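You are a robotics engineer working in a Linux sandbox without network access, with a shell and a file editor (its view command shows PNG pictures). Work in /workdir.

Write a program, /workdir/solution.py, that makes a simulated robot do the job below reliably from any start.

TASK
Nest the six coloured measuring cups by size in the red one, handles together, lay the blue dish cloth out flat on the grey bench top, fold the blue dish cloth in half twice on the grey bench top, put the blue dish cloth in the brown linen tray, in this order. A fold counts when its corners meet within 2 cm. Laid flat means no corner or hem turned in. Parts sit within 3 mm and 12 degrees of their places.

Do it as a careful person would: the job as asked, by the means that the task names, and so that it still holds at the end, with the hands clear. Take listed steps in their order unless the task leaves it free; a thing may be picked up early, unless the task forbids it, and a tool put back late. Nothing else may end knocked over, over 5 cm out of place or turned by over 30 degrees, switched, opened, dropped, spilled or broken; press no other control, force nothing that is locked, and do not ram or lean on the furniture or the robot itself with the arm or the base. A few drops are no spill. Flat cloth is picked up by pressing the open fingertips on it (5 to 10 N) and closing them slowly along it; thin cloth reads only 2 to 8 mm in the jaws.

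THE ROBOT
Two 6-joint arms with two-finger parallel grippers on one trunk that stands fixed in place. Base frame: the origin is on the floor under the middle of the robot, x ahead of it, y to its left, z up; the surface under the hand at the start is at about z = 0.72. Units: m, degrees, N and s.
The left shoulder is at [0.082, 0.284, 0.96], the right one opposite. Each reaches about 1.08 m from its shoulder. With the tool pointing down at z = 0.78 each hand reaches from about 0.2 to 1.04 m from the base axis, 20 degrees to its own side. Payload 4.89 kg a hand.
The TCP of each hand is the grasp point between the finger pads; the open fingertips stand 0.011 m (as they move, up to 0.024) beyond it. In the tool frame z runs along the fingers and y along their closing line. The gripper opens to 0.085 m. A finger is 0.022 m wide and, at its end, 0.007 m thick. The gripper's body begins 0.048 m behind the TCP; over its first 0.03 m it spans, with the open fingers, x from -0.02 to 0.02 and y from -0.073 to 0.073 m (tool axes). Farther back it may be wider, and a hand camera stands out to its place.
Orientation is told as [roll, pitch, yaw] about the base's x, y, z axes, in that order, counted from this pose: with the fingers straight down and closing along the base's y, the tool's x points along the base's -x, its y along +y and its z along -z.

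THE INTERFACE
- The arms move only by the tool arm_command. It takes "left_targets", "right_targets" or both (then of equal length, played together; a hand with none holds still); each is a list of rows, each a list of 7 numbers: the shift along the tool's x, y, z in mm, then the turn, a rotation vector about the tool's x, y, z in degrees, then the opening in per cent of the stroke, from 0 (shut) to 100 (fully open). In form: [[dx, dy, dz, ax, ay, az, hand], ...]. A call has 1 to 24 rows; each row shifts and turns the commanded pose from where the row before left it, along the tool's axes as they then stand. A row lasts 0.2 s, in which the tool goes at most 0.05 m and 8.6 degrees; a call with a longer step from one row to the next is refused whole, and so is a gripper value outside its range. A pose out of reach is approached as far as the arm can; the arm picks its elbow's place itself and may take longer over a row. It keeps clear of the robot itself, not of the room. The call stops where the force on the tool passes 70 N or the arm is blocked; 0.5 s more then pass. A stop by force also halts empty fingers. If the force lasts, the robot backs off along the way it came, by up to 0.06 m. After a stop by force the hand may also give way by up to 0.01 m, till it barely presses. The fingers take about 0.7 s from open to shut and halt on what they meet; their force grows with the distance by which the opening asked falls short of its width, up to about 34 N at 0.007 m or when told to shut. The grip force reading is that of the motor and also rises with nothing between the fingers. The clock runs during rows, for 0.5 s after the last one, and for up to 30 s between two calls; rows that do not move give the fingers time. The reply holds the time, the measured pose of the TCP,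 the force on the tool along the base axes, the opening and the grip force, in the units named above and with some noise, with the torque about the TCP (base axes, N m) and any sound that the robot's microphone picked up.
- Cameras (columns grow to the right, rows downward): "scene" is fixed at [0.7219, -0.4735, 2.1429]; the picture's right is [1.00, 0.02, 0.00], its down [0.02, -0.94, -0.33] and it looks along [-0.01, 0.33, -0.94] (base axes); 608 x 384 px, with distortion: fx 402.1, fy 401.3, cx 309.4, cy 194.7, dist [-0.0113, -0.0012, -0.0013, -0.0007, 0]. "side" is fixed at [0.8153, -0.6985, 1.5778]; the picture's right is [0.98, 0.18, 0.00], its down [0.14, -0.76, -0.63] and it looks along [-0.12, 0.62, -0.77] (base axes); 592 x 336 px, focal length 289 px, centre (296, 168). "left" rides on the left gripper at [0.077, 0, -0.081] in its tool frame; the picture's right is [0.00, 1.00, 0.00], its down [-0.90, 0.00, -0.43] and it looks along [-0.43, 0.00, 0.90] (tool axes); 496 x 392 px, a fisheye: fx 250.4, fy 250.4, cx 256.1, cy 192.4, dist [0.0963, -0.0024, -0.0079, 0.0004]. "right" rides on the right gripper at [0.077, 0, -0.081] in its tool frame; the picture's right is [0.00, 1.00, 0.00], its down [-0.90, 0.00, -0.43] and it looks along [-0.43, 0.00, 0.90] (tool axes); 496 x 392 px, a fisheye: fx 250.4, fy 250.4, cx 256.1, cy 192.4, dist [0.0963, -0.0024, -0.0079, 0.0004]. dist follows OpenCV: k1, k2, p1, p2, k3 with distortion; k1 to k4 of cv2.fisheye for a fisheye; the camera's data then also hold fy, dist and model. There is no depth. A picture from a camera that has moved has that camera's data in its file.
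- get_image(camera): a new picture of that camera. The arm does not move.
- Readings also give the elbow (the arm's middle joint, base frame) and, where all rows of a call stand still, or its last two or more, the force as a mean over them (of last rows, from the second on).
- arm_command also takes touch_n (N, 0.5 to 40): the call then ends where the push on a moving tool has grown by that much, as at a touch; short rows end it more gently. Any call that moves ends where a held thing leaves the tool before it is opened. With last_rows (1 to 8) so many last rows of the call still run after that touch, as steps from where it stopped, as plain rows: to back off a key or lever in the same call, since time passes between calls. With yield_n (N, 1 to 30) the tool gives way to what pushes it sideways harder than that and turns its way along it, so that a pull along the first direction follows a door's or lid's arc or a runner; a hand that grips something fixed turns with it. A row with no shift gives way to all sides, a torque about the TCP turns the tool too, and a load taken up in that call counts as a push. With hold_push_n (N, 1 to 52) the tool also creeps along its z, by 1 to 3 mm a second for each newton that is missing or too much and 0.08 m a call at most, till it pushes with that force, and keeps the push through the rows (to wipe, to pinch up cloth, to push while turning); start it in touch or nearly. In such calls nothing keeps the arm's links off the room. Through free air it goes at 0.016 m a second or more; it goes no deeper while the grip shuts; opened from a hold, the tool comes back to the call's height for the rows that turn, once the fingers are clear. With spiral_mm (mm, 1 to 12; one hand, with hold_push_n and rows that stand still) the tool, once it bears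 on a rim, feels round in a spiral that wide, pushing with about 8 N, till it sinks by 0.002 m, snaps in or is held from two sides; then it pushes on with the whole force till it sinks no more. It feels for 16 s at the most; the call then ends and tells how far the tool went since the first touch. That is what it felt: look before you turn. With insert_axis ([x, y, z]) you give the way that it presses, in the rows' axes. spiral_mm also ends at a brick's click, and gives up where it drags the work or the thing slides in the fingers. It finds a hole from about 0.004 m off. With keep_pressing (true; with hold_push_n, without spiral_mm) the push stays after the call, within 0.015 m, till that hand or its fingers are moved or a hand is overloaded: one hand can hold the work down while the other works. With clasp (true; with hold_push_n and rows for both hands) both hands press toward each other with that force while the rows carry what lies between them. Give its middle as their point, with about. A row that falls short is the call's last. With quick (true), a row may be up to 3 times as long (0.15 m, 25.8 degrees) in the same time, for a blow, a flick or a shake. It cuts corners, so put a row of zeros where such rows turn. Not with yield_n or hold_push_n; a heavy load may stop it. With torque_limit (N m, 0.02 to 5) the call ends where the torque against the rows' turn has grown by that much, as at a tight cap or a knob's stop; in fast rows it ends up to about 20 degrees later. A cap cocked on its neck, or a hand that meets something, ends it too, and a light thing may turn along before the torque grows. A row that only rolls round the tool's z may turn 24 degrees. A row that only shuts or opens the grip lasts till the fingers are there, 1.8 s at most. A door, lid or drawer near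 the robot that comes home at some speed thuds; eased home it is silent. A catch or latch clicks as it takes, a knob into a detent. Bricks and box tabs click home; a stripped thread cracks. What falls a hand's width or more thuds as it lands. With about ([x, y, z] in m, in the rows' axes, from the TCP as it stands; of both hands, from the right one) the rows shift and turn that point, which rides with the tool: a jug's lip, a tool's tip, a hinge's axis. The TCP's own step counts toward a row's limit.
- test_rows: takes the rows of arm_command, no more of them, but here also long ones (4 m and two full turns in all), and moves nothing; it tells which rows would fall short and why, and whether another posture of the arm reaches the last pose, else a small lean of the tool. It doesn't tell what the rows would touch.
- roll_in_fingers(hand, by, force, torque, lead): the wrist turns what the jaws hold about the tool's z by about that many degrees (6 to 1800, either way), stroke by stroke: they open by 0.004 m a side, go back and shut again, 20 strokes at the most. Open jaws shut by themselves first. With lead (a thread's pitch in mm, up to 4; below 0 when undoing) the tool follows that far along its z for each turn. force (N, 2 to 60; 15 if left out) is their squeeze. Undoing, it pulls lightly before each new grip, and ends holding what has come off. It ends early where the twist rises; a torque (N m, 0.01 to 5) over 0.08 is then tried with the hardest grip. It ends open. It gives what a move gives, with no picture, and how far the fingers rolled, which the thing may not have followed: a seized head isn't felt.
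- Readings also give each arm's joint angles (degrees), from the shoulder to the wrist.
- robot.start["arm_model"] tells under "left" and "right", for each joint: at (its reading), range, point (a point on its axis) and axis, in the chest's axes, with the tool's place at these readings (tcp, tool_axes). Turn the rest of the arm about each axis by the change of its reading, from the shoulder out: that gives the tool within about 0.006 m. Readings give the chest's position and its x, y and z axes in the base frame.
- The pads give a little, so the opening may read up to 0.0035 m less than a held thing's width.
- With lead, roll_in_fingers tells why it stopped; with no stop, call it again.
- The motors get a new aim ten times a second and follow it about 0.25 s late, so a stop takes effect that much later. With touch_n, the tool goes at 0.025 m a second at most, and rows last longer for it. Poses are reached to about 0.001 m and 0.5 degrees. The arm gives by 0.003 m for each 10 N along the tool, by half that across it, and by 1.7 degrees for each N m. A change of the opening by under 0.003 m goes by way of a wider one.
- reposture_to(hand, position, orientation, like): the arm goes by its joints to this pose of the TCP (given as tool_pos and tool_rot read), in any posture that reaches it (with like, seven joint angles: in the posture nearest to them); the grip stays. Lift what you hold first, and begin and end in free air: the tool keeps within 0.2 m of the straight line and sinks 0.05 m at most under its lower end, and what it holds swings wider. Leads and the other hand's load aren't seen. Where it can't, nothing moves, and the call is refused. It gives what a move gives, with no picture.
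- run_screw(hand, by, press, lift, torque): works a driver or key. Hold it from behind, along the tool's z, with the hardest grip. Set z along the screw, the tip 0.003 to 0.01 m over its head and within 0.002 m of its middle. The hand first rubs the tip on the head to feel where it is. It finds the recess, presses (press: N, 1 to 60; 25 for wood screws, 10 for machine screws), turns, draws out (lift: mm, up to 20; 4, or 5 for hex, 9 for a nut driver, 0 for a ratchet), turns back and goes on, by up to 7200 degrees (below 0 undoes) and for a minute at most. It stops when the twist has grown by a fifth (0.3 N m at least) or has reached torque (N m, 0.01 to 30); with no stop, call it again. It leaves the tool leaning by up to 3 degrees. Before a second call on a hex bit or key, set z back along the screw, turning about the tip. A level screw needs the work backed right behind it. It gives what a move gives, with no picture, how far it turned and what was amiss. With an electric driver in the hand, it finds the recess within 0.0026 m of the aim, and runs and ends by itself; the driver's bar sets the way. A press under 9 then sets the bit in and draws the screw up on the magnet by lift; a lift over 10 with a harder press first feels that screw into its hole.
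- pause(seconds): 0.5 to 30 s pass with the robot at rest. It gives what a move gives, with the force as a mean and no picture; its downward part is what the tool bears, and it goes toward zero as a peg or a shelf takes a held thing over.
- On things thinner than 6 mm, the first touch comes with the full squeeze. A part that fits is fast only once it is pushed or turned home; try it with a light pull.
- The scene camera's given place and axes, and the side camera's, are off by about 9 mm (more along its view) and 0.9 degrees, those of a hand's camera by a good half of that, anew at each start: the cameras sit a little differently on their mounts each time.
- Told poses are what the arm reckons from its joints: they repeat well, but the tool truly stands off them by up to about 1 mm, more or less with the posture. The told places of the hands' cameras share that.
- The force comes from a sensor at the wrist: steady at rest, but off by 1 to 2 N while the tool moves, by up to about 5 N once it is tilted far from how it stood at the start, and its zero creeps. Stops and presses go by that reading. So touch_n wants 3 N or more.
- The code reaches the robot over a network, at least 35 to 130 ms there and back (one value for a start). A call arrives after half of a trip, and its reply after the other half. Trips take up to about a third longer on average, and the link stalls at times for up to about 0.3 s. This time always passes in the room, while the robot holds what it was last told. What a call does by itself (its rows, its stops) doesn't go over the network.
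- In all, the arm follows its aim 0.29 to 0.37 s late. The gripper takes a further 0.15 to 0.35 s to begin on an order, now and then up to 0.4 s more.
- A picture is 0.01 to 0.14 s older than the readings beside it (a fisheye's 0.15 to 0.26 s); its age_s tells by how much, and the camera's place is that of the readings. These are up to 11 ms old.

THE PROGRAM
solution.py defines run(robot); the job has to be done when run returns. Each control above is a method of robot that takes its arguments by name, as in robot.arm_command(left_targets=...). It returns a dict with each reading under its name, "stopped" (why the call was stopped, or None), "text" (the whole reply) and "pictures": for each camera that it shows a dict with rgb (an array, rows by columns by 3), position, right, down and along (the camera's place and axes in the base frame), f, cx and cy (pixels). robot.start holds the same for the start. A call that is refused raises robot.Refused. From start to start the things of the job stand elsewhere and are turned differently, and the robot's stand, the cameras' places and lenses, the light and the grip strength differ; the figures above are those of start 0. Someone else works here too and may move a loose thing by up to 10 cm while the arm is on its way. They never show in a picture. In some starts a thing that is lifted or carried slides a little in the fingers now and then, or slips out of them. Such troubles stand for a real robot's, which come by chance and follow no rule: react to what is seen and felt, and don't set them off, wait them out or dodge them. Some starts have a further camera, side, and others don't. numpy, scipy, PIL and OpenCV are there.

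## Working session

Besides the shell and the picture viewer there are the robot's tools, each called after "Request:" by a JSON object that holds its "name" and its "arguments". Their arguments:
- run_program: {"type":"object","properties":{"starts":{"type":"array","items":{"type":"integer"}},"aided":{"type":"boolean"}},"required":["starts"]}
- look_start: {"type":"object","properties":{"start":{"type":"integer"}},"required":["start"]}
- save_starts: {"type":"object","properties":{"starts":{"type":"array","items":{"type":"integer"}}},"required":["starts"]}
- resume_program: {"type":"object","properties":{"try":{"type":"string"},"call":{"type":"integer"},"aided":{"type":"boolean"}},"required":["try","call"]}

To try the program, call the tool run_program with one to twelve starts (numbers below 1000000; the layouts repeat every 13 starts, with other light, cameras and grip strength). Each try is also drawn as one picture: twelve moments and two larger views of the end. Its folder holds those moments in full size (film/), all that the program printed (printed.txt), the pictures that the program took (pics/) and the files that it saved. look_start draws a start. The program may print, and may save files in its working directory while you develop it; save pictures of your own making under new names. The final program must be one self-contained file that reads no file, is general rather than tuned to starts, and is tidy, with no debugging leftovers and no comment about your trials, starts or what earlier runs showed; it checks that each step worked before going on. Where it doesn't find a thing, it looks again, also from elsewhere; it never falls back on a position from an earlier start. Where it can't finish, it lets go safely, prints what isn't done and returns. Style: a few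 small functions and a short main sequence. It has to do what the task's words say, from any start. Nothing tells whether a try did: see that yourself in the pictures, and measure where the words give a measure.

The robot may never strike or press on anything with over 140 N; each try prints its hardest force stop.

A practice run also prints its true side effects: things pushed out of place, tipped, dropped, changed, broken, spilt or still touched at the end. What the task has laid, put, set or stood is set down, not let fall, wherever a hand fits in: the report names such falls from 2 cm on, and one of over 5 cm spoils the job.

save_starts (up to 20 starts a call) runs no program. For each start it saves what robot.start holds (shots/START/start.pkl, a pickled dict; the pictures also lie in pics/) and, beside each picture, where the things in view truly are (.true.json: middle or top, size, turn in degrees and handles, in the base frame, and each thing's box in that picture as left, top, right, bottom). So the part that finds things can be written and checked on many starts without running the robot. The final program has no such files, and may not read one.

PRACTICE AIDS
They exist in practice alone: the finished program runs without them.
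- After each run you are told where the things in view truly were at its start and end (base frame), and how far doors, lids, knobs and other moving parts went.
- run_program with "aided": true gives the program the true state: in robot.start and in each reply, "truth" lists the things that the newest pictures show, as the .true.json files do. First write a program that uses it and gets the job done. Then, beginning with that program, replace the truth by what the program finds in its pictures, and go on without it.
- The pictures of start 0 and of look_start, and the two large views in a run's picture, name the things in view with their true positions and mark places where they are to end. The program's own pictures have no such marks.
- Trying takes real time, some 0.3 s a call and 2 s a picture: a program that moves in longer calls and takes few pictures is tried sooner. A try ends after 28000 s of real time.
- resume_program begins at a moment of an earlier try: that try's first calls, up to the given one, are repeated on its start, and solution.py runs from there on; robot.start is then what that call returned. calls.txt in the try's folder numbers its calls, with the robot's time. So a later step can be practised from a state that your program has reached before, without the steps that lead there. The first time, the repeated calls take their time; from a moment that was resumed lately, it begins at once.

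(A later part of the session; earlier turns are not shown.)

Request:
{"name": "run_program", "arguments": {"starts": [336,337,338,339,340,341,342,343,344,345,346,347], "aided": false}}

```text
start 336: the program ran to its end; ended at 638 s after 272 calls; force stops 0; side effects: none; picture: runs/079_start336/film.png
truly, at the start (base frame, m): orange nesting cup middle [0.85, 0.443, 0.756], turned -9.0 degrees; yellow nesting cup middle [0.588, 0.375, 0.76], turned 86.0 degrees; green nesting cup middle [0.863, 0.166, 0.76], turned -91.0 degrees; blue nesting cup middle [0.716, 0.415, 0.76], turned 83.0 degrees; purple nesting cup middle [0.624, 0.184, 0.76], turned -179.0 degrees; blue dish cloth middle [0.716, -0.066, 0.742], its own corners [[0.662, -0.059, 0.721], [0.678, -0.152, 0.721], [0.703, -0.136, 0.722], [0.819, 0.02, 0.721]], 22% lying open; grey bench top top [0.889, -0.04, 0.72], turned -90.0 degrees; linen tray top [0.87, -0.423, 0.725], turned -121.0 degrees; red nesting cup middle [0.775, 0.245, 0.76], turned 90.0 degrees; drying board middle [0.744, 0.295, 0.726], turned -90.0 degrees
truly, at the end (base frame, m): orange nesting cup middle [0.774, 0.246, 0.764], turned 90.0 degrees; yellow nesting cup middle [0.774, 0.248, 0.768], turned 90.0 degrees; green nesting cup middle [0.775, 0.25, 0.772], turned 89.0 degrees; blue nesting cup middle [0.776, 0.253, 0.776], turned 89.0 degrees; purple nesting cup middle [0.776, 0.256, 0.78], turned 89.0 degrees; blue dish cloth middle [0.869, -0.412, 0.729], its own corners [[0.85, -0.299, 0.731], [0.854, -0.3, 0.728], [0.855, -0.301, 0.726], [0.856, -0.303, 0.734]], 27% lying open; grey bench top top [0.889, -0.04, 0.72], turned -90.0 degrees; linen tray top [0.87, -0.423, 0.725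], turned -121.0 degrees; drying board middle [0.744, 0.295, 0.726], turned -90.0 degrees; door lever middle [0.439, 0.772, 1.021], turned to -0.0 degrees (shut 0.0, open 40.0); red nesting cup middle [0.775, 0.245, 0.76], turned 90.0 degrees; brown linen tray middle [0.87, -0.423, 0.735], turned -121.0 degrees
truly, parts that move: door lever turns from 0 (shut) to 40 (open) degrees: -0 at the start, -0 to -0 on the way, -0 at the end

start 337: the program ran to its end; ended at 566 s after 250 calls; force stops 0; side effects: none; picture: runs/079_start337/film.png
truly, at the start (base frame, m): orange nesting cup middle [0.727, 0.342, 0.76], turned -90.0 degrees; yellow nesting cup middle [0.491, 0.425, 0.76], turned 95.0 degrees; green nesting cup middle [0.876, 0.231, 0.738], turned -14.0 degrees; blue nesting cup middle [0.623, 0.336, 0.76], turned -90.0 degrees; purple nesting cup middle [0.511, 0.265, 0.76], turned 161.0 degrees; blue dish cloth middle [0.609, -0.072, 0.744], its own corners [[0.556, -0.075, 0.721], [0.601, -0.155, 0.721], [0.615, -0.127, 0.721], [0.649, 0.063, 0.721]], 22% lying open; grey bench top top [0.789, -0.04, 0.72], turned -90.0 degrees; linen tray top [0.727, -0.394, 0.725], turned -124.0 degrees; red nesting cup middle [0.675, 0.245, 0.76], turned 90.0 degrees; drying board middle [0.644, 0.295, 0.726], turned -90.0 degrees; brown linen tray middle [0.727, -0.394, 0.735], turned -124.0 degrees
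truly, at the end (base frame, m): orange nesting cup middle [0.675, 0.246, 0.764], turned 90.0 degrees; yellow nesting cup middle [0.675, 0.249, 0.768], turned 90.0 degrees; green nesting cup middle [0.674, 0.251, 0.772], turned 91.0 degrees; blue nesting cup middle [0.675, 0.252, 0.776], turned 90.0 degrees; purple nesting cup middle [0.675, 0.255, 0.78], turned 90.0 degrees; blue dish cloth middle [0.721, -0.379, 0.729], its own corners [[0.699, -0.266, 0.728], [0.698, -0.267, 0.727], [0.702, -0.267, 0.726], [0.702, -0.27, 0.73]], 27% lying open; grey bench top top [0.789, -0.04, 0.72], turned -90.0 degrees; linen tray top [0.727, -0.394, 0.725], turned -124.0 degrees; drying board middle [0.644, 0.295, 0.726], turned -90.0 degrees; red nesting cup middle [0.675, 0.245, 0.76], turned 90.0 degrees; brown linen tray middle [0.727, -0.394, 0.735], turned -124.0 degrees; door lever middle [0.339, 0.772, 1.021], turned to -0.0 degrees (shut 0.0, open 40.0)
truly, parts that move: door lever turns from 0 (shut) to 40 (open) degrees: -0 at the start, -0 to -0 on the way, -0 at the end

start 338: the program ran to its end; ended at 679 s after 299 calls; force stops 0; side effects: none; picture: runs/079_start338/film.png
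truly, at the start (base frame, m): orange nesting cup middle [0.797, 0.457, 0.748], turned 177.0 degrees; yellow nesting cup middle [0.599, 0.431, 0.758], turned -48.0 degrees; green nesting cup middle [0.904, 0.325, 0.76], turned 19.0 degrees; blue nesting cup middle [0.723, 0.336, 0.76], turned -90.0 degrees; purple nesting cup middle [0.671, 0.255, 0.76], turned 90.0 degrees; blue dish cloth middle [0.705, -0.099, 0.743], its own corners [[0.649, -0.088, 0.721], [0.642, -0.199, 0.721], [0.696, -0.16, 0.721], [0.766, 0.028, 0.721]], 22% lying open; grey bench top top [0.889, -0.04, 0.72], turned -90.0 degrees; linen tray top [0.818, -0.374, 0.725], turned -75.0 degrees; red nesting cup middle [0.775, 0.245, 0.76], turned 90.0 degrees; drying board middle [0.744, 0.295, 0.726], turned -90.0 degrees
truly, at the end (base frame, m): orange nesting cup middle [0.775, 0.248, 0.764], turned 90.0 degrees; yellow nesting cup middle [0.775, 0.25, 0.768], turned 90.0 degrees; green nesting cup middle [0.775, 0.252, 0.772], turned 90.0 degrees; blue nesting cup middle [0.775, 0.254, 0.776], turned 90.0 degrees; purple nesting cup middle [0.776, 0.255, 0.78], turned 89.0 degrees; blue dish cloth middle [0.813, -0.369, 0.729], its own corners [[0.868, -0.268, 0.731], [0.868, -0.271, 0.728], [0.868, -0.273, 0.726], [0.869, -0.276, 0.742]], 27% lying open; grey bench top top [0.889, -0.04, 0.72], turned -90.0 degrees; linen tray top [0.818, -0.374, 0.725], turned -75.0 degrees; drying board middle [0.744, 0.295, 0.726], turned -90.0 degrees; door lever middle [0.439, 0.772, 1.021], turned to -0.0 degrees (shut 0.0, open 40.0); red nesting cup middle [0.775, 0.245, 0.76], turned 90.0 degrees; brown linen tray middle [0.818, -0.374, 0.735], turned -75.0 degrees
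truly, parts that move: door lever turns from 0 (shut) to 40 (open) degrees: -0 at the start, -0 to -0 on the way, -0 at the end

start 339: the program ran to its end; ended at 652 s after 291 calls; force stops 0; side effects: none; picture: runs/079_start339/film.png
truly, at the start (base frame, m): orange nesting cup middle [0.764, 0.463, 0.75], turned 46.0 degrees; yellow nesting cup middle [0.519, 0.34, 0.76], turned -90.0 degrees; green nesting cup middle [0.827, 0.186, 0.76], turned -31.0 degrees; blue nesting cup middle [0.623, 0.336, 0.76], turned -90.0 degrees; purple nesting cup middle [0.571, 0.255, 0.76], turned 90.0 degrees; blue dish cloth middle [0.612, -0.096, 0.741], its own corners [[0.55, -0.092, 0.721], [0.564, -0.186, 0.721], [0.636, -0.17, 0.721], [0.697, 0.012, 0.721]], 22% lying open; grey bench top top [0.789, -0.04, 0.72], turned -90.0 degrees; linen tray top [0.718, -0.419, 0.725], turned -90.0 degrees; red nesting cup middle [0.675, 0.245, 0.76], turned 90.0 degrees; drying board middle [0.644, 0.295, 0.726], turned -90.0 degrees; brown linen tray middle [0.718, -0.419, 0.735], turned -90.0 degrees
truly, at the end (base frame, m): orange nesting cup middle [0.675, 0.248, 0.764], turned 90.0 degrees; yellow nesting cup middle [0.675, 0.25, 0.768], turned 90.0 degrees; green nesting cup middle [0.675, 0.252, 0.772], turned 90.0 degrees; blue nesting cup middle [0.675, 0.254, 0.776], turned 89.0 degrees; purple nesting cup middle [0.675, 0.256, 0.78], turned 89.0 degrees; blue dish cloth middle [0.719, -0.413, 0.729], its own corners [[0.8, -0.331, 0.729], [0.799, -0.333, 0.727], [0.801, -0.337, 0.726], [0.8, -0.337, 0.731]], 27% lying open; grey bench top top [0.789, -0.04, 0.72], turned -90.0 degrees; linen tray top [0.718, -0.419, 0.725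], turned -90.0 degrees; drying board middle [0.644, 0.295, 0.726], turned -90.0 degrees; brown linen tray middle [0.718, -0.419, 0.735], turned -90.0 degrees; red nesting cup middle [0.675, 0.245, 0.76], turned 90.0 degrees
truly, parts that move: door lever turns from 0 (shut) to 40 (open) degrees: -0 at the start, -0 to -0 on the way, -0 at the end

start 340: the program ran to its end; ended at 1534 s after 582 calls; force stops 0; side effects: none; picture: runs/079_start340/film.png
truly, at the start (base frame, m): orange nesting cup middle [0.727, 0.442, 0.76], turned -90.0 degrees; yellow nesting cup middle [0.491, 0.374, 0.76], turned -71.0 degrees; green nesting cup middle [0.808, 0.251, 0.748], turned 16.0 degrees; blue nesting cup middle [0.623, 0.436, 0.76], turned -90.0 degrees; purple nesting cup middle [0.522, 0.221, 0.748], turned -130.0 degrees; blue dish cloth middle [0.646, -0.014, 0.74], its own corners [[0.592, -0.044, 0.721], [0.643, -0.118, 0.721], [0.68, -0.081, 0.721], [0.668, 0.14, 0.721]], 23% lying open; grey bench top top [0.789, 0.06, 0.72], turned -90.0 degrees; linen tray top [0.749, -0.273, 0.725], turned -67.0 degrees; drying board middle [0.644, 0.395, 0.726], turned -90.0 degrees; red nesting cup middle [0.675, 0.345, 0.76], turned 90.0 degrees; brown linen tray middle [0.749, -0.273, 0.735], turned -67.0 degrees
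truly, at the end (base frame, m): orange nesting cup middle [0.675, 0.347, 0.764], turned 91.0 degrees; yellow nesting cup middle [0.676, 0.35, 0.768], turned 90.0 degrees; green nesting cup middle [0.676, 0.352, 0.772], turned 89.0 degrees; blue nesting cup middle [0.676, 0.353, 0.776], turned 90.0 degrees; purple nesting cup middle [0.676, 0.357, 0.78], turned 90.0 degrees; blue dish cloth middle [0.747, -0.259, 0.729], its own corners [[0.789, -0.153, 0.731], [0.792, -0.155, 0.728], [0.792, -0.156, 0.726], [0.79, -0.164, 0.744]], 26% lying open; grey bench top top [0.789, 0.06, 0.72], turned -90.0 degrees; linen tray top [0.749, -0.273, 0.725], turned -67.0 degrees; red nesting cup middle [0.675, 0.345, 0.76], turned 90.0 degrees; drying board middle [0.644, 0.395, 0.726], turned -90.0 degrees; brown linen tray middle [0.749, -0.273, 0.735], turned -67.0 degrees
Once more, since the cloth's end isn't in both hands.
Once more, since the corners of a fold don't meet.

start 341: the program ran to its end; ended at 857 s after 347 calls; force stops 0; side effects: none; picture: runs/079_start341/film.png
truly, at the start (base frame, m): orange nesting cup middle [0.777, 0.392, 0.76], turned -90.0 degrees; yellow nesting cup middle [0.557, 0.446, 0.76], turned 18.0 degrees; green nesting cup middle [0.87, 0.181, 0.748], turned -15.0 degrees; blue nesting cup middle [0.673, 0.386, 0.76], turned -90.0 degrees; purple nesting cup middle [0.605, 0.278, 0.76], turned 2.0 degrees; blue dish cloth middle [0.627, -0.032, 0.74], its own corners [[0.583, -0.053, 0.721], [0.633, -0.136, 0.721], [0.658, -0.094, 0.722], [0.652, 0.131, 0.723]], 24% lying open; grey bench top top [0.839, 0.01, 0.72], turned -90.0 degrees; linen tray top [0.717, -0.298, 0.725], turned -85.0 degrees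; red nesting cup middle [0.725, 0.295, 0.76], turned 90.0 degrees; drying board middle [0.694, 0.345, 0.726], turned -90.0 degrees; brown linen tray middle [0.717, -0.298, 0.735], turned -85.0 degrees
truly, at the end (base frame, m): orange nesting cup middle [0.725, 0.297, 0.764], turned 91.0 degrees; yellow nesting cup middle [0.725, 0.299, 0.768], turned 91.0 degrees; green nesting cup middle [0.726, 0.302, 0.772], turned 90.0 degrees; blue nesting cup middle [0.725, 0.305, 0.776], turned 90.0 degrees; purple nesting cup middle [0.725, 0.305, 0.78], turned 90.0 degrees; blue dish cloth middle [0.721, -0.275, 0.729], its own corners [[0.794, -0.188, 0.729], [0.797, -0.19, 0.728], [0.797, -0.192, 0.726], [0.795, -0.194, 0.731]], 26% lying open; grey bench top top [0.839, 0.01, 0.72], turned -90.0 degrees; linen tray top [0.717, -0.298, 0.725], turned -85.0 degrees; drying board middle [0.694, 0.345, 0.726], turned -90.0 degrees; red nesting cup middle [0.725, 0.295, 0.76], turned 90.0 degrees; brown linen tray middle [0.717, -0.298, 0.735], turned -85.0 degrees; door lever middle [0.389, 0.822, 1.021], turned to -0.0 degrees (shut 0.0, open 40.0)
truly, parts that move: door lever turns from 0 (shut) to 40 (open) degrees: -0 at the start, -0 to -0 on the way, -0 at the end
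Once more, since the hem has rolled over in the jaws.

start 342: the program ran to its end; ended at 552 s after 259 calls; force stops 0; side effects: none; picture: runs/079_start342/film.png
truly, at the start (base frame, m): orange nesting cup middle [0.889, 0.425, 0.76], turned 139.0 degrees; yellow nesting cup middle [0.608, 0.478, 0.747], turned 95.0 degrees; green nesting cup middle [0.946, 0.225, 0.748], turned -94.0 degrees; blue nesting cup middle [0.722, 0.42, 0.76], turned 100.0 degrees; purple nesting cup middle [0.671, 0.255, 0.76], turned 90.0 degrees; blue dish cloth middle [0.816, -0.108, 0.741], its own corners [[0.771, -0.133, 0.721], [0.848, -0.199, 0.721], [0.855, -0.168, 0.724], [0.787, 0.044, 0.721]], 23% lying open; grey bench top top [0.889, -0.04, 0.72], turned -90.0 degrees; linen tray top [0.884, -0.346, 0.725], turned -101.0 degrees; drying board middle [0.744, 0.295, 0.726], turned -90.0 degrees; red nesting cup middle [0.775, 0.245, 0.76], turned 90.0 degrees
truly, at the end (base frame, m): orange nesting cup middle [0.775, 0.247, 0.764], turned 90.0 degrees; yellow nesting cup middle [0.775, 0.249, 0.768], turned 90.0 degrees; green nesting cup middle [0.775, 0.25, 0.772], turned 90.0 degrees; blue nesting cup middle [0.775, 0.251, 0.776], turned 90.0 degrees; purple nesting cup middle [0.775, 0.253, 0.78], turned 90.0 degrees; blue dish cloth middle [0.884, -0.34, 0.729], its own corners [[0.98, -0.288, 0.726], [0.977, -0.276, 0.73], [0.978, -0.27, 0.726], [0.98, -0.288, 0.728]], 26% lying open; grey bench top top [0.889, -0.04, 0.72], turned -90.0 degrees; linen tray top [0.884, -0.346, 0.725], turned -101.0 degrees; drying board middle [0.744, 0.295, 0.726], turned -90.0 degrees; door lever middle [0.439, 0.772, 1.021], turned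 to -0.0 degrees (shut 0.0, open 40.0); red nesting cup middle [0.775, 0.245, 0.76], turned 90.0 degrees
truly, parts that move: door lever turns from 0 (shut) to 40 (open) degrees: -0 at the start, -0 to -0 on the way, -0 at the end

start 343: the program ran to its end; ended at 617 s after 286 calls; force stops 0; side effects: none; picture: runs/079_start343/film.png
truly, at the start (base frame, m): orange nesting cup middle [0.861, 0.415, 0.76], turned 3.0 degrees; yellow nesting cup middle [0.605, 0.402, 0.76], turned -26.0 degrees; green nesting cup middle [0.915, 0.224, 0.76], turned -33.0 degrees; blue nesting cup middle [0.723, 0.337, 0.76], turned -90.0 degrees; purple nesting cup middle [0.615, 0.232, 0.76], turned 102.0 degrees; blue dish cloth middle [0.709, -0.074, 0.743], its own corners [[0.656, -0.065, 0.721], [0.662, -0.158, 0.721], [0.694, -0.154, 0.721], [0.805, 0.047, 0.721]], 23% lying open; grey bench top top [0.889, -0.04, 0.72], turned -90.0 degrees; linen tray top [0.833, -0.433, 0.725], turned -128.0 degrees; drying board middle [0.744, 0.295, 0.726], turned -90.0 degrees; red nesting cup middle [0.775, 0.246, 0.76], turned 90.0 degrees
truly, at the end (base frame, m): orange nesting cup middle [0.775, 0.247, 0.764], turned 90.0 degrees; yellow nesting cup middle [0.775, 0.25, 0.768], turned 90.0 degrees; green nesting cup middle [0.775, 0.251, 0.772], turned 89.0 degrees; blue nesting cup middle [0.775, 0.252, 0.776], turned 90.0 degrees; purple nesting cup middle [0.775, 0.254, 0.78], turned 90.0 degrees; blue dish cloth middle [0.828, -0.423, 0.729], its own corners [[0.818, -0.312, 0.726], [0.821, -0.314, 0.731], [0.817, -0.309, 0.729], [0.819, -0.311, 0.728]], 27% lying open; grey bench top top [0.889, -0.04, 0.72], turned -90.0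 degrees; linen tray top [0.833, -0.433, 0.725], turned -128.0 degrees; drying board middle [0.744, 0.295, 0.726], turned -90.0 degrees; door lever middle [0.439, 0.772, 1.021], turned to -0.0 degrees (shut 0.0, open 40.0); red nesting cup middle [0.775, 0.245, 0.76], turned 90.0 degrees; brown linen tray middle [0.833, -0.433, 0.735], turned -128.0 degrees
truly, parts that move: door lever turns from 0 (shut) to 40 (open) degrees: -0 at the start, -0 to -0 on the way, -0 at the end

start 344: the program ran to its end; ended at 642 s after 288 calls; force stops 0; side effects: none; picture: runs/079_start344/film.png
truly, at the start (base frame, m): orange nesting cup middle [0.682, 0.491, 0.76], turned 75.0 degrees; yellow nesting cup middle [0.459, 0.408, 0.76], turned -128.0 degrees; green nesting cup middle [0.78, 0.254, 0.76], turned 40.0 degrees; blue nesting cup middle [0.573, 0.386, 0.76], turned -90.0 degrees; purple nesting cup middle [0.506, 0.228, 0.76], turned -131.0 degrees; blue dish cloth middle [0.64, -0.016, 0.744], its own corners [[0.579, -0.019, 0.721], [0.61, -0.12, 0.721], [0.645, -0.099, 0.721], [0.682, 0.144, 0.725]], 22% lying open; grey bench top top [0.739, 0.01, 0.72], turned -90.0 degrees; linen tray top [0.591, -0.346, 0.725], turned -65.0 degrees; red nesting cup middle [0.625, 0.295, 0.76], turned 90.0 degrees; drying board middle [0.594, 0.345, 0.726], turned -90.0 degrees; brown linen tray middle [0.591, -0.346, 0.735], turned -65.0 degrees
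truly, at the end (base frame, m): orange nesting cup middle [0.625, 0.297, 0.764], turned 90.0 degrees; yellow nesting cup middle [0.625, 0.3, 0.768], turned 90.0 degrees; green nesting cup middle [0.625, 0.301, 0.772], turned 90.0 degrees; blue nesting cup middle [0.625, 0.303, 0.776], turned 91.0 degrees; purple nesting cup middle [0.626, 0.307, 0.78], turned 90.0 degrees; blue dish cloth middle [0.597, -0.33, 0.729], its own corners [[0.639, -0.225, 0.726], [0.636, -0.228, 0.732], [0.636, -0.223, 0.729], [0.639, -0.224, 0.728]], 27% lying open; grey bench top top [0.739, 0.01, 0.72], turned -90.0 degrees; linen tray top [0.591, -0.346, 0.725], turned -65.0 degrees; brown linen tray middle [0.591, -0.346, 0.735], turned -65.0 degrees; drying board middle [0.594, 0.345, 0.726], turned -90.0 degrees; red nesting cup middle [0.625, 0.295, 0.76], turned 90.0 degrees

start 345: the program ran to its end; ended at 637 s after 291 calls; force stops 0; side effects: none; picture: runs/079_start345/film.png
truly, at the start (base frame, m): orange nesting cup middle [0.677, 0.392, 0.76], turned -90.0 degrees; yellow nesting cup middle [0.452, 0.46, 0.76], turned 100.0 degrees; green nesting cup middle [0.812, 0.194, 0.738], turned -33.0 degrees; blue nesting cup middle [0.573, 0.386, 0.76], turned -90.0 degrees; purple nesting cup middle [0.515, 0.234, 0.748], turned 96.0 degrees; blue dish cloth middle [0.659, -0.074, 0.746], its own corners [[0.61, -0.081, 0.721], [0.637, -0.179, 0.721], [0.691, -0.15, 0.721], [0.715, 0.044, 0.721]], 20% lying open; grey bench top top [0.739, 0.01, 0.72], turned -90.0 degrees; linen tray top [0.712, -0.358, 0.725], turned -105.0 degrees; red nesting cup middle [0.625, 0.295, 0.76], turned 90.0 degrees; drying board middle [0.594, 0.345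, 0.726], turned -90.0 degrees
truly, at the end (base frame, m): orange nesting cup middle [0.626, 0.297, 0.764], turned 90.0 degrees; yellow nesting cup middle [0.627, 0.299, 0.768], turned 89.0 degrees; green nesting cup middle [0.627, 0.3, 0.772], turned 90.0 degrees; blue nesting cup middle [0.626, 0.303, 0.776], turned 90.0 degrees; purple nesting cup middle [0.627, 0.307, 0.78], turned 90.0 degrees; blue dish cloth middle [0.707, -0.352, 0.728], its own corners [[0.802, -0.293, 0.728], [0.804, -0.29, 0.73], [0.804, -0.298, 0.73], [0.8, -0.295, 0.726]], 27% lying open; grey bench top top [0.739, 0.01, 0.72], turned -90.0 degrees; linen tray top [0.712, -0.358, 0.725], turned -105.0 degrees; drying board middle [0.594, 0.345, 0.726], turned -90.0 degrees; red nesting cup middle [0.625, 0.295, 0.76], turned 90.0 degrees; brown linen tray middle [0.712, -0.358, 0.735], turned -105.0 degrees
truly, parts that move: door lever turns from 0 (shut) to 40 (open) degrees: -0 at the start, -0 to -0 on the way, -0 at the end

start 346: the program ran to its end; ended at 554 s after 252 calls; force stops 0; side effects: none; picture: runs/079_start346/film.png
truly, at the start (base frame, m): orange nesting cup middle [0.727, 0.342, 0.76], turned -90.0 degrees; yellow nesting cup middle [0.509, 0.376, 0.76], turned -108.0 degrees; green nesting cup middle [0.874, 0.315, 0.748], turned -17.0 degrees; blue nesting cup middle [0.623, 0.336, 0.76], turned -90.0 degrees; purple nesting cup middle [0.552, 0.186, 0.76], turned 148.0 degrees; blue dish cloth middle [0.712, -0.09, 0.744], its own corners [[0.659, -0.12, 0.721], [0.708, -0.211, 0.721], [0.734, -0.145, 0.721], [0.715, 0.06, 0.721]], 23% lying open; grey bench top top [0.789, -0.04, 0.72], turned -90.0 degrees;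 linen tray top [0.728, -0.39, 0.725], turned -75.0 degrees; red nesting cup middle [0.675, 0.245, 0.76], turned 90.0 degrees; drying board middle [0.644, 0.295, 0.726], turned -90.0 degrees; brown linen tray middle [0.728, -0.39, 0.735], turned -75.0 degrees
truly, at the end (base frame, m): orange nesting cup middle [0.675, 0.247, 0.764], turned 89.0 degrees; yellow nesting cup middle [0.676, 0.249, 0.768], turned 89.0 degrees; green nesting cup middle [0.676, 0.25, 0.772], turned 89.0 degrees; blue nesting cup middle [0.675, 0.251, 0.776], turned 89.0 degrees; purple nesting cup middle [0.674, 0.253, 0.78], turned 90.0 degrees; blue dish cloth middle [0.732, -0.389, 0.729], its own corners [[0.795, -0.296, 0.726], [0.791, -0.298, 0.733], [0.793, -0.292, 0.729], [0.795, -0.295, 0.728]], 26% lying open; grey bench top top [0.789, -0.04, 0.72], turned -90.0 degrees; linen tray top [0.728, -0.39, 0.725], turned -75.0 degrees; drying board middle [0.644, 0.295, 0.726], turned -90.0 degrees; red nesting cup middle [0.675, 0.245, 0.76], turned 90.0 degrees; brown linen tray middle [0.728, -0.39, 0.735], turned -75.0 degrees; door lever middle [0.339, 0.772, 1.021], turned to -0.0 degrees (shut 0.0, open 40.0)
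truly, parts that move: door lever turns from 0 (shut) to 40 (open) degrees: -0 at the start, -0 to -0 on the way, -0 at the end

start 347: the program ran to its end; ended at 666 s after 306 calls; force stops 0; side effects: none; picture: runs/079_start347/film.png
truly, at the start (base frame, m): orange nesting cup middle [0.761, 0.472, 0.75], turned 44.0 degrees; yellow nesting cup middle [0.505, 0.433, 0.76], turned 84.0 degrees; green nesting cup middle [0.873, 0.241, 0.748], turned 22.0 degrees; blue nesting cup middle [0.623, 0.336, 0.76], turned -90.0 degrees; purple nesting cup middle [0.53, 0.255, 0.76], turned 104.0 degrees; blue dish cloth middle [0.726, -0.073, 0.745], its own corners [[0.673, -0.088, 0.721], [0.732, -0.165, 0.721], [0.756, -0.129, 0.721], [0.743, 0.065, 0.721]], 21% lying open; grey bench top top [0.789, -0.04, 0.72], turned -90.0 degrees; linen tray top [0.648, -0.357, 0.725], turned -79.0 degrees; brown linen tray middle [0.648, -0.357, 0.735], turned -79.0 degrees; drying board middle [0.644, 0.295, 0.726], turned -90.0 degrees; red nesting cup middle [0.675, 0.245, 0.76], turned 90.0 degrees
truly, at the end (base frame, m): orange nesting cup middle [0.675, 0.248, 0.764], turned 90.0 degrees; yellow nesting cup middle [0.675, 0.25, 0.768], turned 90.0 degrees; green nesting cup middle [0.674, 0.252, 0.772], turned 90.0 degrees; blue nesting cup middle [0.675, 0.253, 0.776], turned 90.0 degrees; purple nesting cup middle [0.676, 0.257, 0.78], turned 90.0 degrees; blue dish cloth middle [0.649, -0.347, 0.728], its own corners [[0.711, -0.252, 0.727], [0.707, -0.25, 0.728], [0.713, -0.257, 0.73], [0.711, -0.256, 0.726]], 26% lying open; grey bench top top [0.789, -0.04, 0.72], turned -90.0 degrees; linen tray top [0.648, -0.357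, 0.725], turned -79.0 degrees; brown linen tray middle [0.648, -0.357, 0.735], turned -79.0 degrees; drying board middle [0.644, 0.295, 0.726], turned -90.0 degrees; red nesting cup middle [0.675, 0.245, 0.76], turned 90.0 degrees
truly, parts that move: door lever turns from 0 (shut) to 40 (open) degrees: -0 at the start, -0 to -0 on the way, -0 at the end
```

```bash
cd /workdir && cat > /tmp/m.py <<'E'
import numpy as np, itertools
C={336:[[0.85,-0.299,0.731],[0.854,-0.3,0.728],[0.855,-0.301,0.726],[0.856,-0.303,0.734]],
337:[[0.699,-0.266,0.728],[0.698,-0.267,0.727],[0.702,-0.267,0.726],[0.702,-0.27,0.73]],
338:[[0.868,-0.268,0.731],[0.868,-0.271,0.728],[0.868,-0.273,0.726],[0.869,-0.276,0.742]],
339:[[0.8,-0.331,0.729],[0.799,-0.333,0.727],[0.801,-0.337,0.726],[0.8,-0.337,0.731]],
340:[[0.789,-0.153,0.731],[0.792,-0.155,0.728],[0.792,-0.156,0.726],[0.79,-0.164,0.744]],
341:[[0.794,-0.188,0.729],[0.797,-0.19,0.728],[0.797,-0.192,0.726],[0.795,-0.194,0.731]],
342:[[0.98,-0.288,0.726],[0.977,-0.276,0.73],[0.978,-0.27,0.726],[0.98,-0.288,0.728]],
343:[[0.818,-0.312,0.726],[0.821,-0.314,0.731],[0.817,-0.309,0.729],[0.819,-0.311,0.728]],
344:[[0.639,-0.225,0.726],[0.636,-0.228,0.732],[0.636,-0.223,0.729],[0.639,-0.224,0.728]],
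345:[[0.802,-0.293,0.728],[0.804,-0.29,0.73],[0.804,-0.298,0.73],[0.8,-0.295,0.726]],
346:[[0.795,-0.296,0.726],[0.791,-0.298,0.733],[0.793,-0.292,0.729],[0.795,-0.295,0.728]],
347:[[0.711,-0.252,0.727],[0.707,-0.25,0.728],[0.713,-0.257,0.73],[0.711,-0.256,0.726]]}
U={336:((775,245),[(774,246),(774,248),(775,250),(776,253),(776,256)]),
337:((675,245),[(675,246),(675,249),(674,251),(675,252),(675,255)]),
338:((775,245),[(775,248),(775,250),(775,252),(775,254),(776,255)]),
339:((675,245),[(675,248),(675,250),(675,252),(675,254),(675,256)]),
340:((675,345),[(675,347),(676,350),(676,352),(676,353),(676,357)]),
341:((725,295),[(725,297),(725,299),(726,302),(725,305),(725,305)]),
342:((775,245),[(775,247),(775,249),(775,250),(775,251),(775,253)]),
343:((775,245),[(775,247),(775,250),(775,251),(775,252),(775,254)]),
344:((625,295),[(625,297),(625,300),(625,301),(625,303),(626,307)]),
345:((625,295),[(626,297),(627,299),(627,300),(626,303),(627,307)]),
346:((675,245),[(675,247),(676,249),(676,250),(675,251),(674,253)]),
347:((675,245),[(675,248),(675,250),(674,252),(675,253),(676,257)])}
for s,c in C.items():
    c=np.array(c)*1000
    d=max(np.linalg.norm(a-b) for a,b in itertools.combinations(c,2))
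    r,u=U[s]
    o=[np.hypot(p[0]-r[0],p[1]-r[1]-2*(i+1)) for i,p in enumerate(u)]
    print(s,round(d,1),np.round(o,1))
E
python /tmp/m.py; cat runs/079_start340/printed.txt; ls runs/079_start340 runs/079_start340/film
```

```text
336 8.3 [1.4 1.4 1.  1.  1.4]
337 5.8 [1. 0. 1. 1. 0.]
338 16.3 [1. 1. 1. 1. 1.]
339 6.8 [1. 1. 1. 1. 1.]
340 19.8 [0.  1.4 1.4 1.  2.2]
341 6.4 [0.  0.  1.4 2.  0. ]
342 18.2 [0. 0. 1. 2. 2.]
343 6.7 [0. 1. 0. 1. 1.]
344 7.3 [0.  1.  0.  0.  2.2]
345 8.0 [1.  2.  2.2 1.  2.8]
346 8.3 [0.  1.  1.4 2.  2.2]
347 9.4 [1.  1.  1.4 0.  2.2]
Once more, since the cloth's end isn't in both hands.
Once more, since the corners of a fold don't meet.
runs/079_start340:
calls.txt
film
film.png
pics
printed.txt
solution.py

runs/079_start340/film:
00_0s.png
01_53s.png
02_90s.png
03_152s.png
04_242s.png
05_338s.png
06_526s.png
07_690s.png
08_855s.png
09_1066s.png
10_1248s.png
11_1534s.png
```

View /workdir/runs/079_start340/film.png

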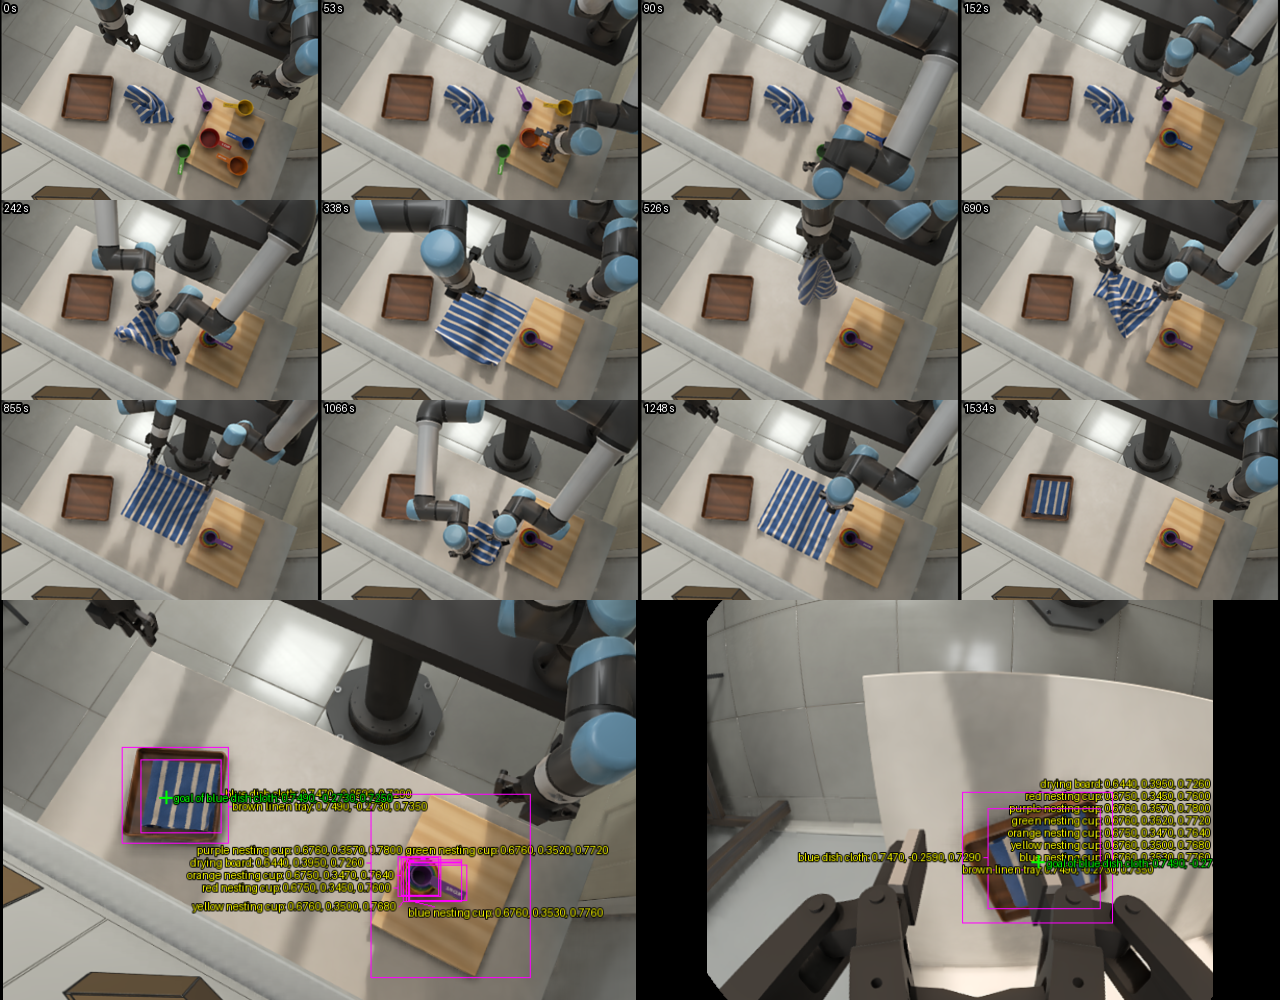

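```bash
cd /workdir && python - <<'E'
import glob
from PIL import Image, ImageDraw
ims=[]
for s in range(336,348):
    f=sorted(glob.glob(f'runs/079_start{s}/film/*.png'))[-1]
    im=Image.open(f).convert('RGB'); 
    im=im.resize((520,int(520*im.height/im.width)))
    ImageDraw.Draw(im).text((4,16),str(s),fill=(255,255,0)); ims.append(im)
w,h=ims[0].size
M=Image.new('RGB',(w*3,h*4))
for i,im in enumerate(ims): M.paste(im,((i%3)*w,(i//3)*h))
M.save('view/ends_079.png'); print(M.size)
E
for s in $(seq 336 347); do echo "$s: $(tr '\n' '|' < runs/079_start$s/printed.txt)"; cmp -s solution.py runs/079_start$s/solution.py || echo differs; done
```

```text
(1560, 1300)
336: 
337: 
338: 
339: 
340: Once more, since the cloth's end isn't in both hands.|Once more, since the corners of a fold don't meet.|
341: Once more, since the hem has rolled over in the jaws.|
342: 
343: 
344: 
345: 
346: 
347: 
```

View /workdir/view/ends_079.png

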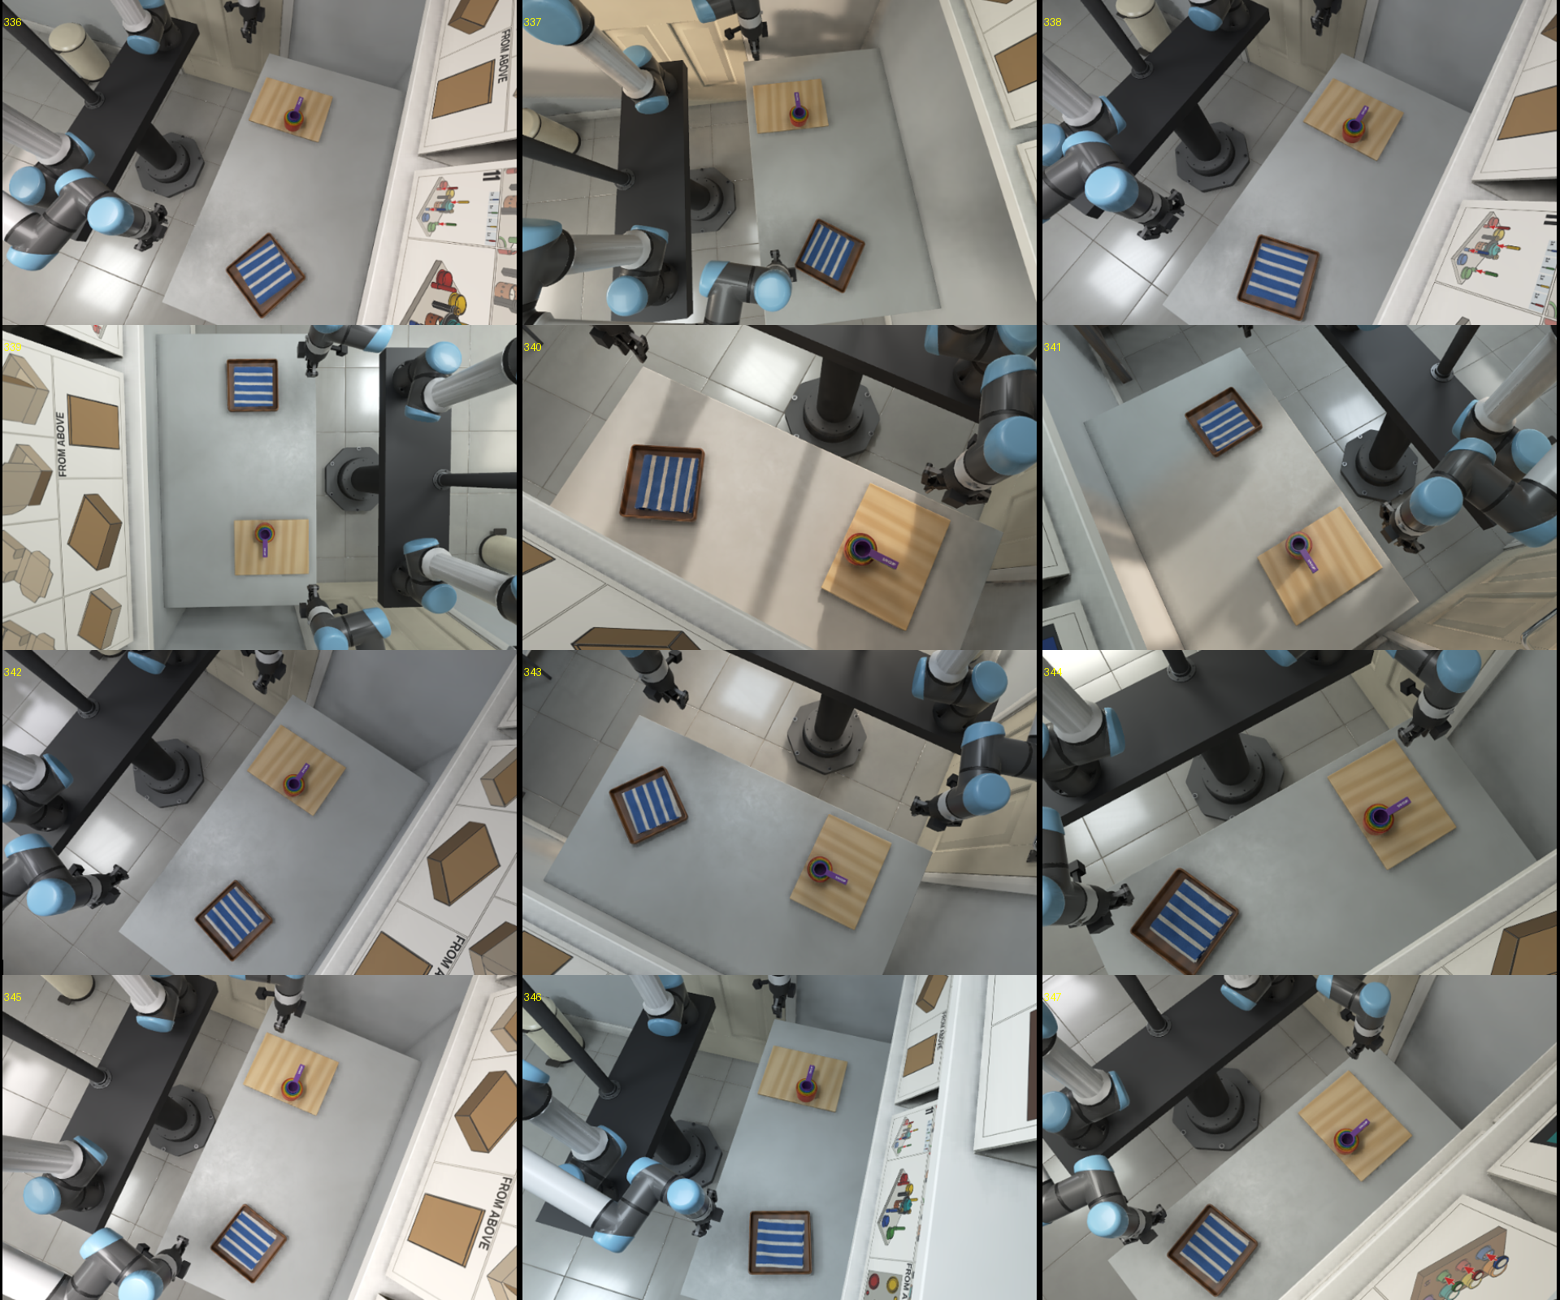

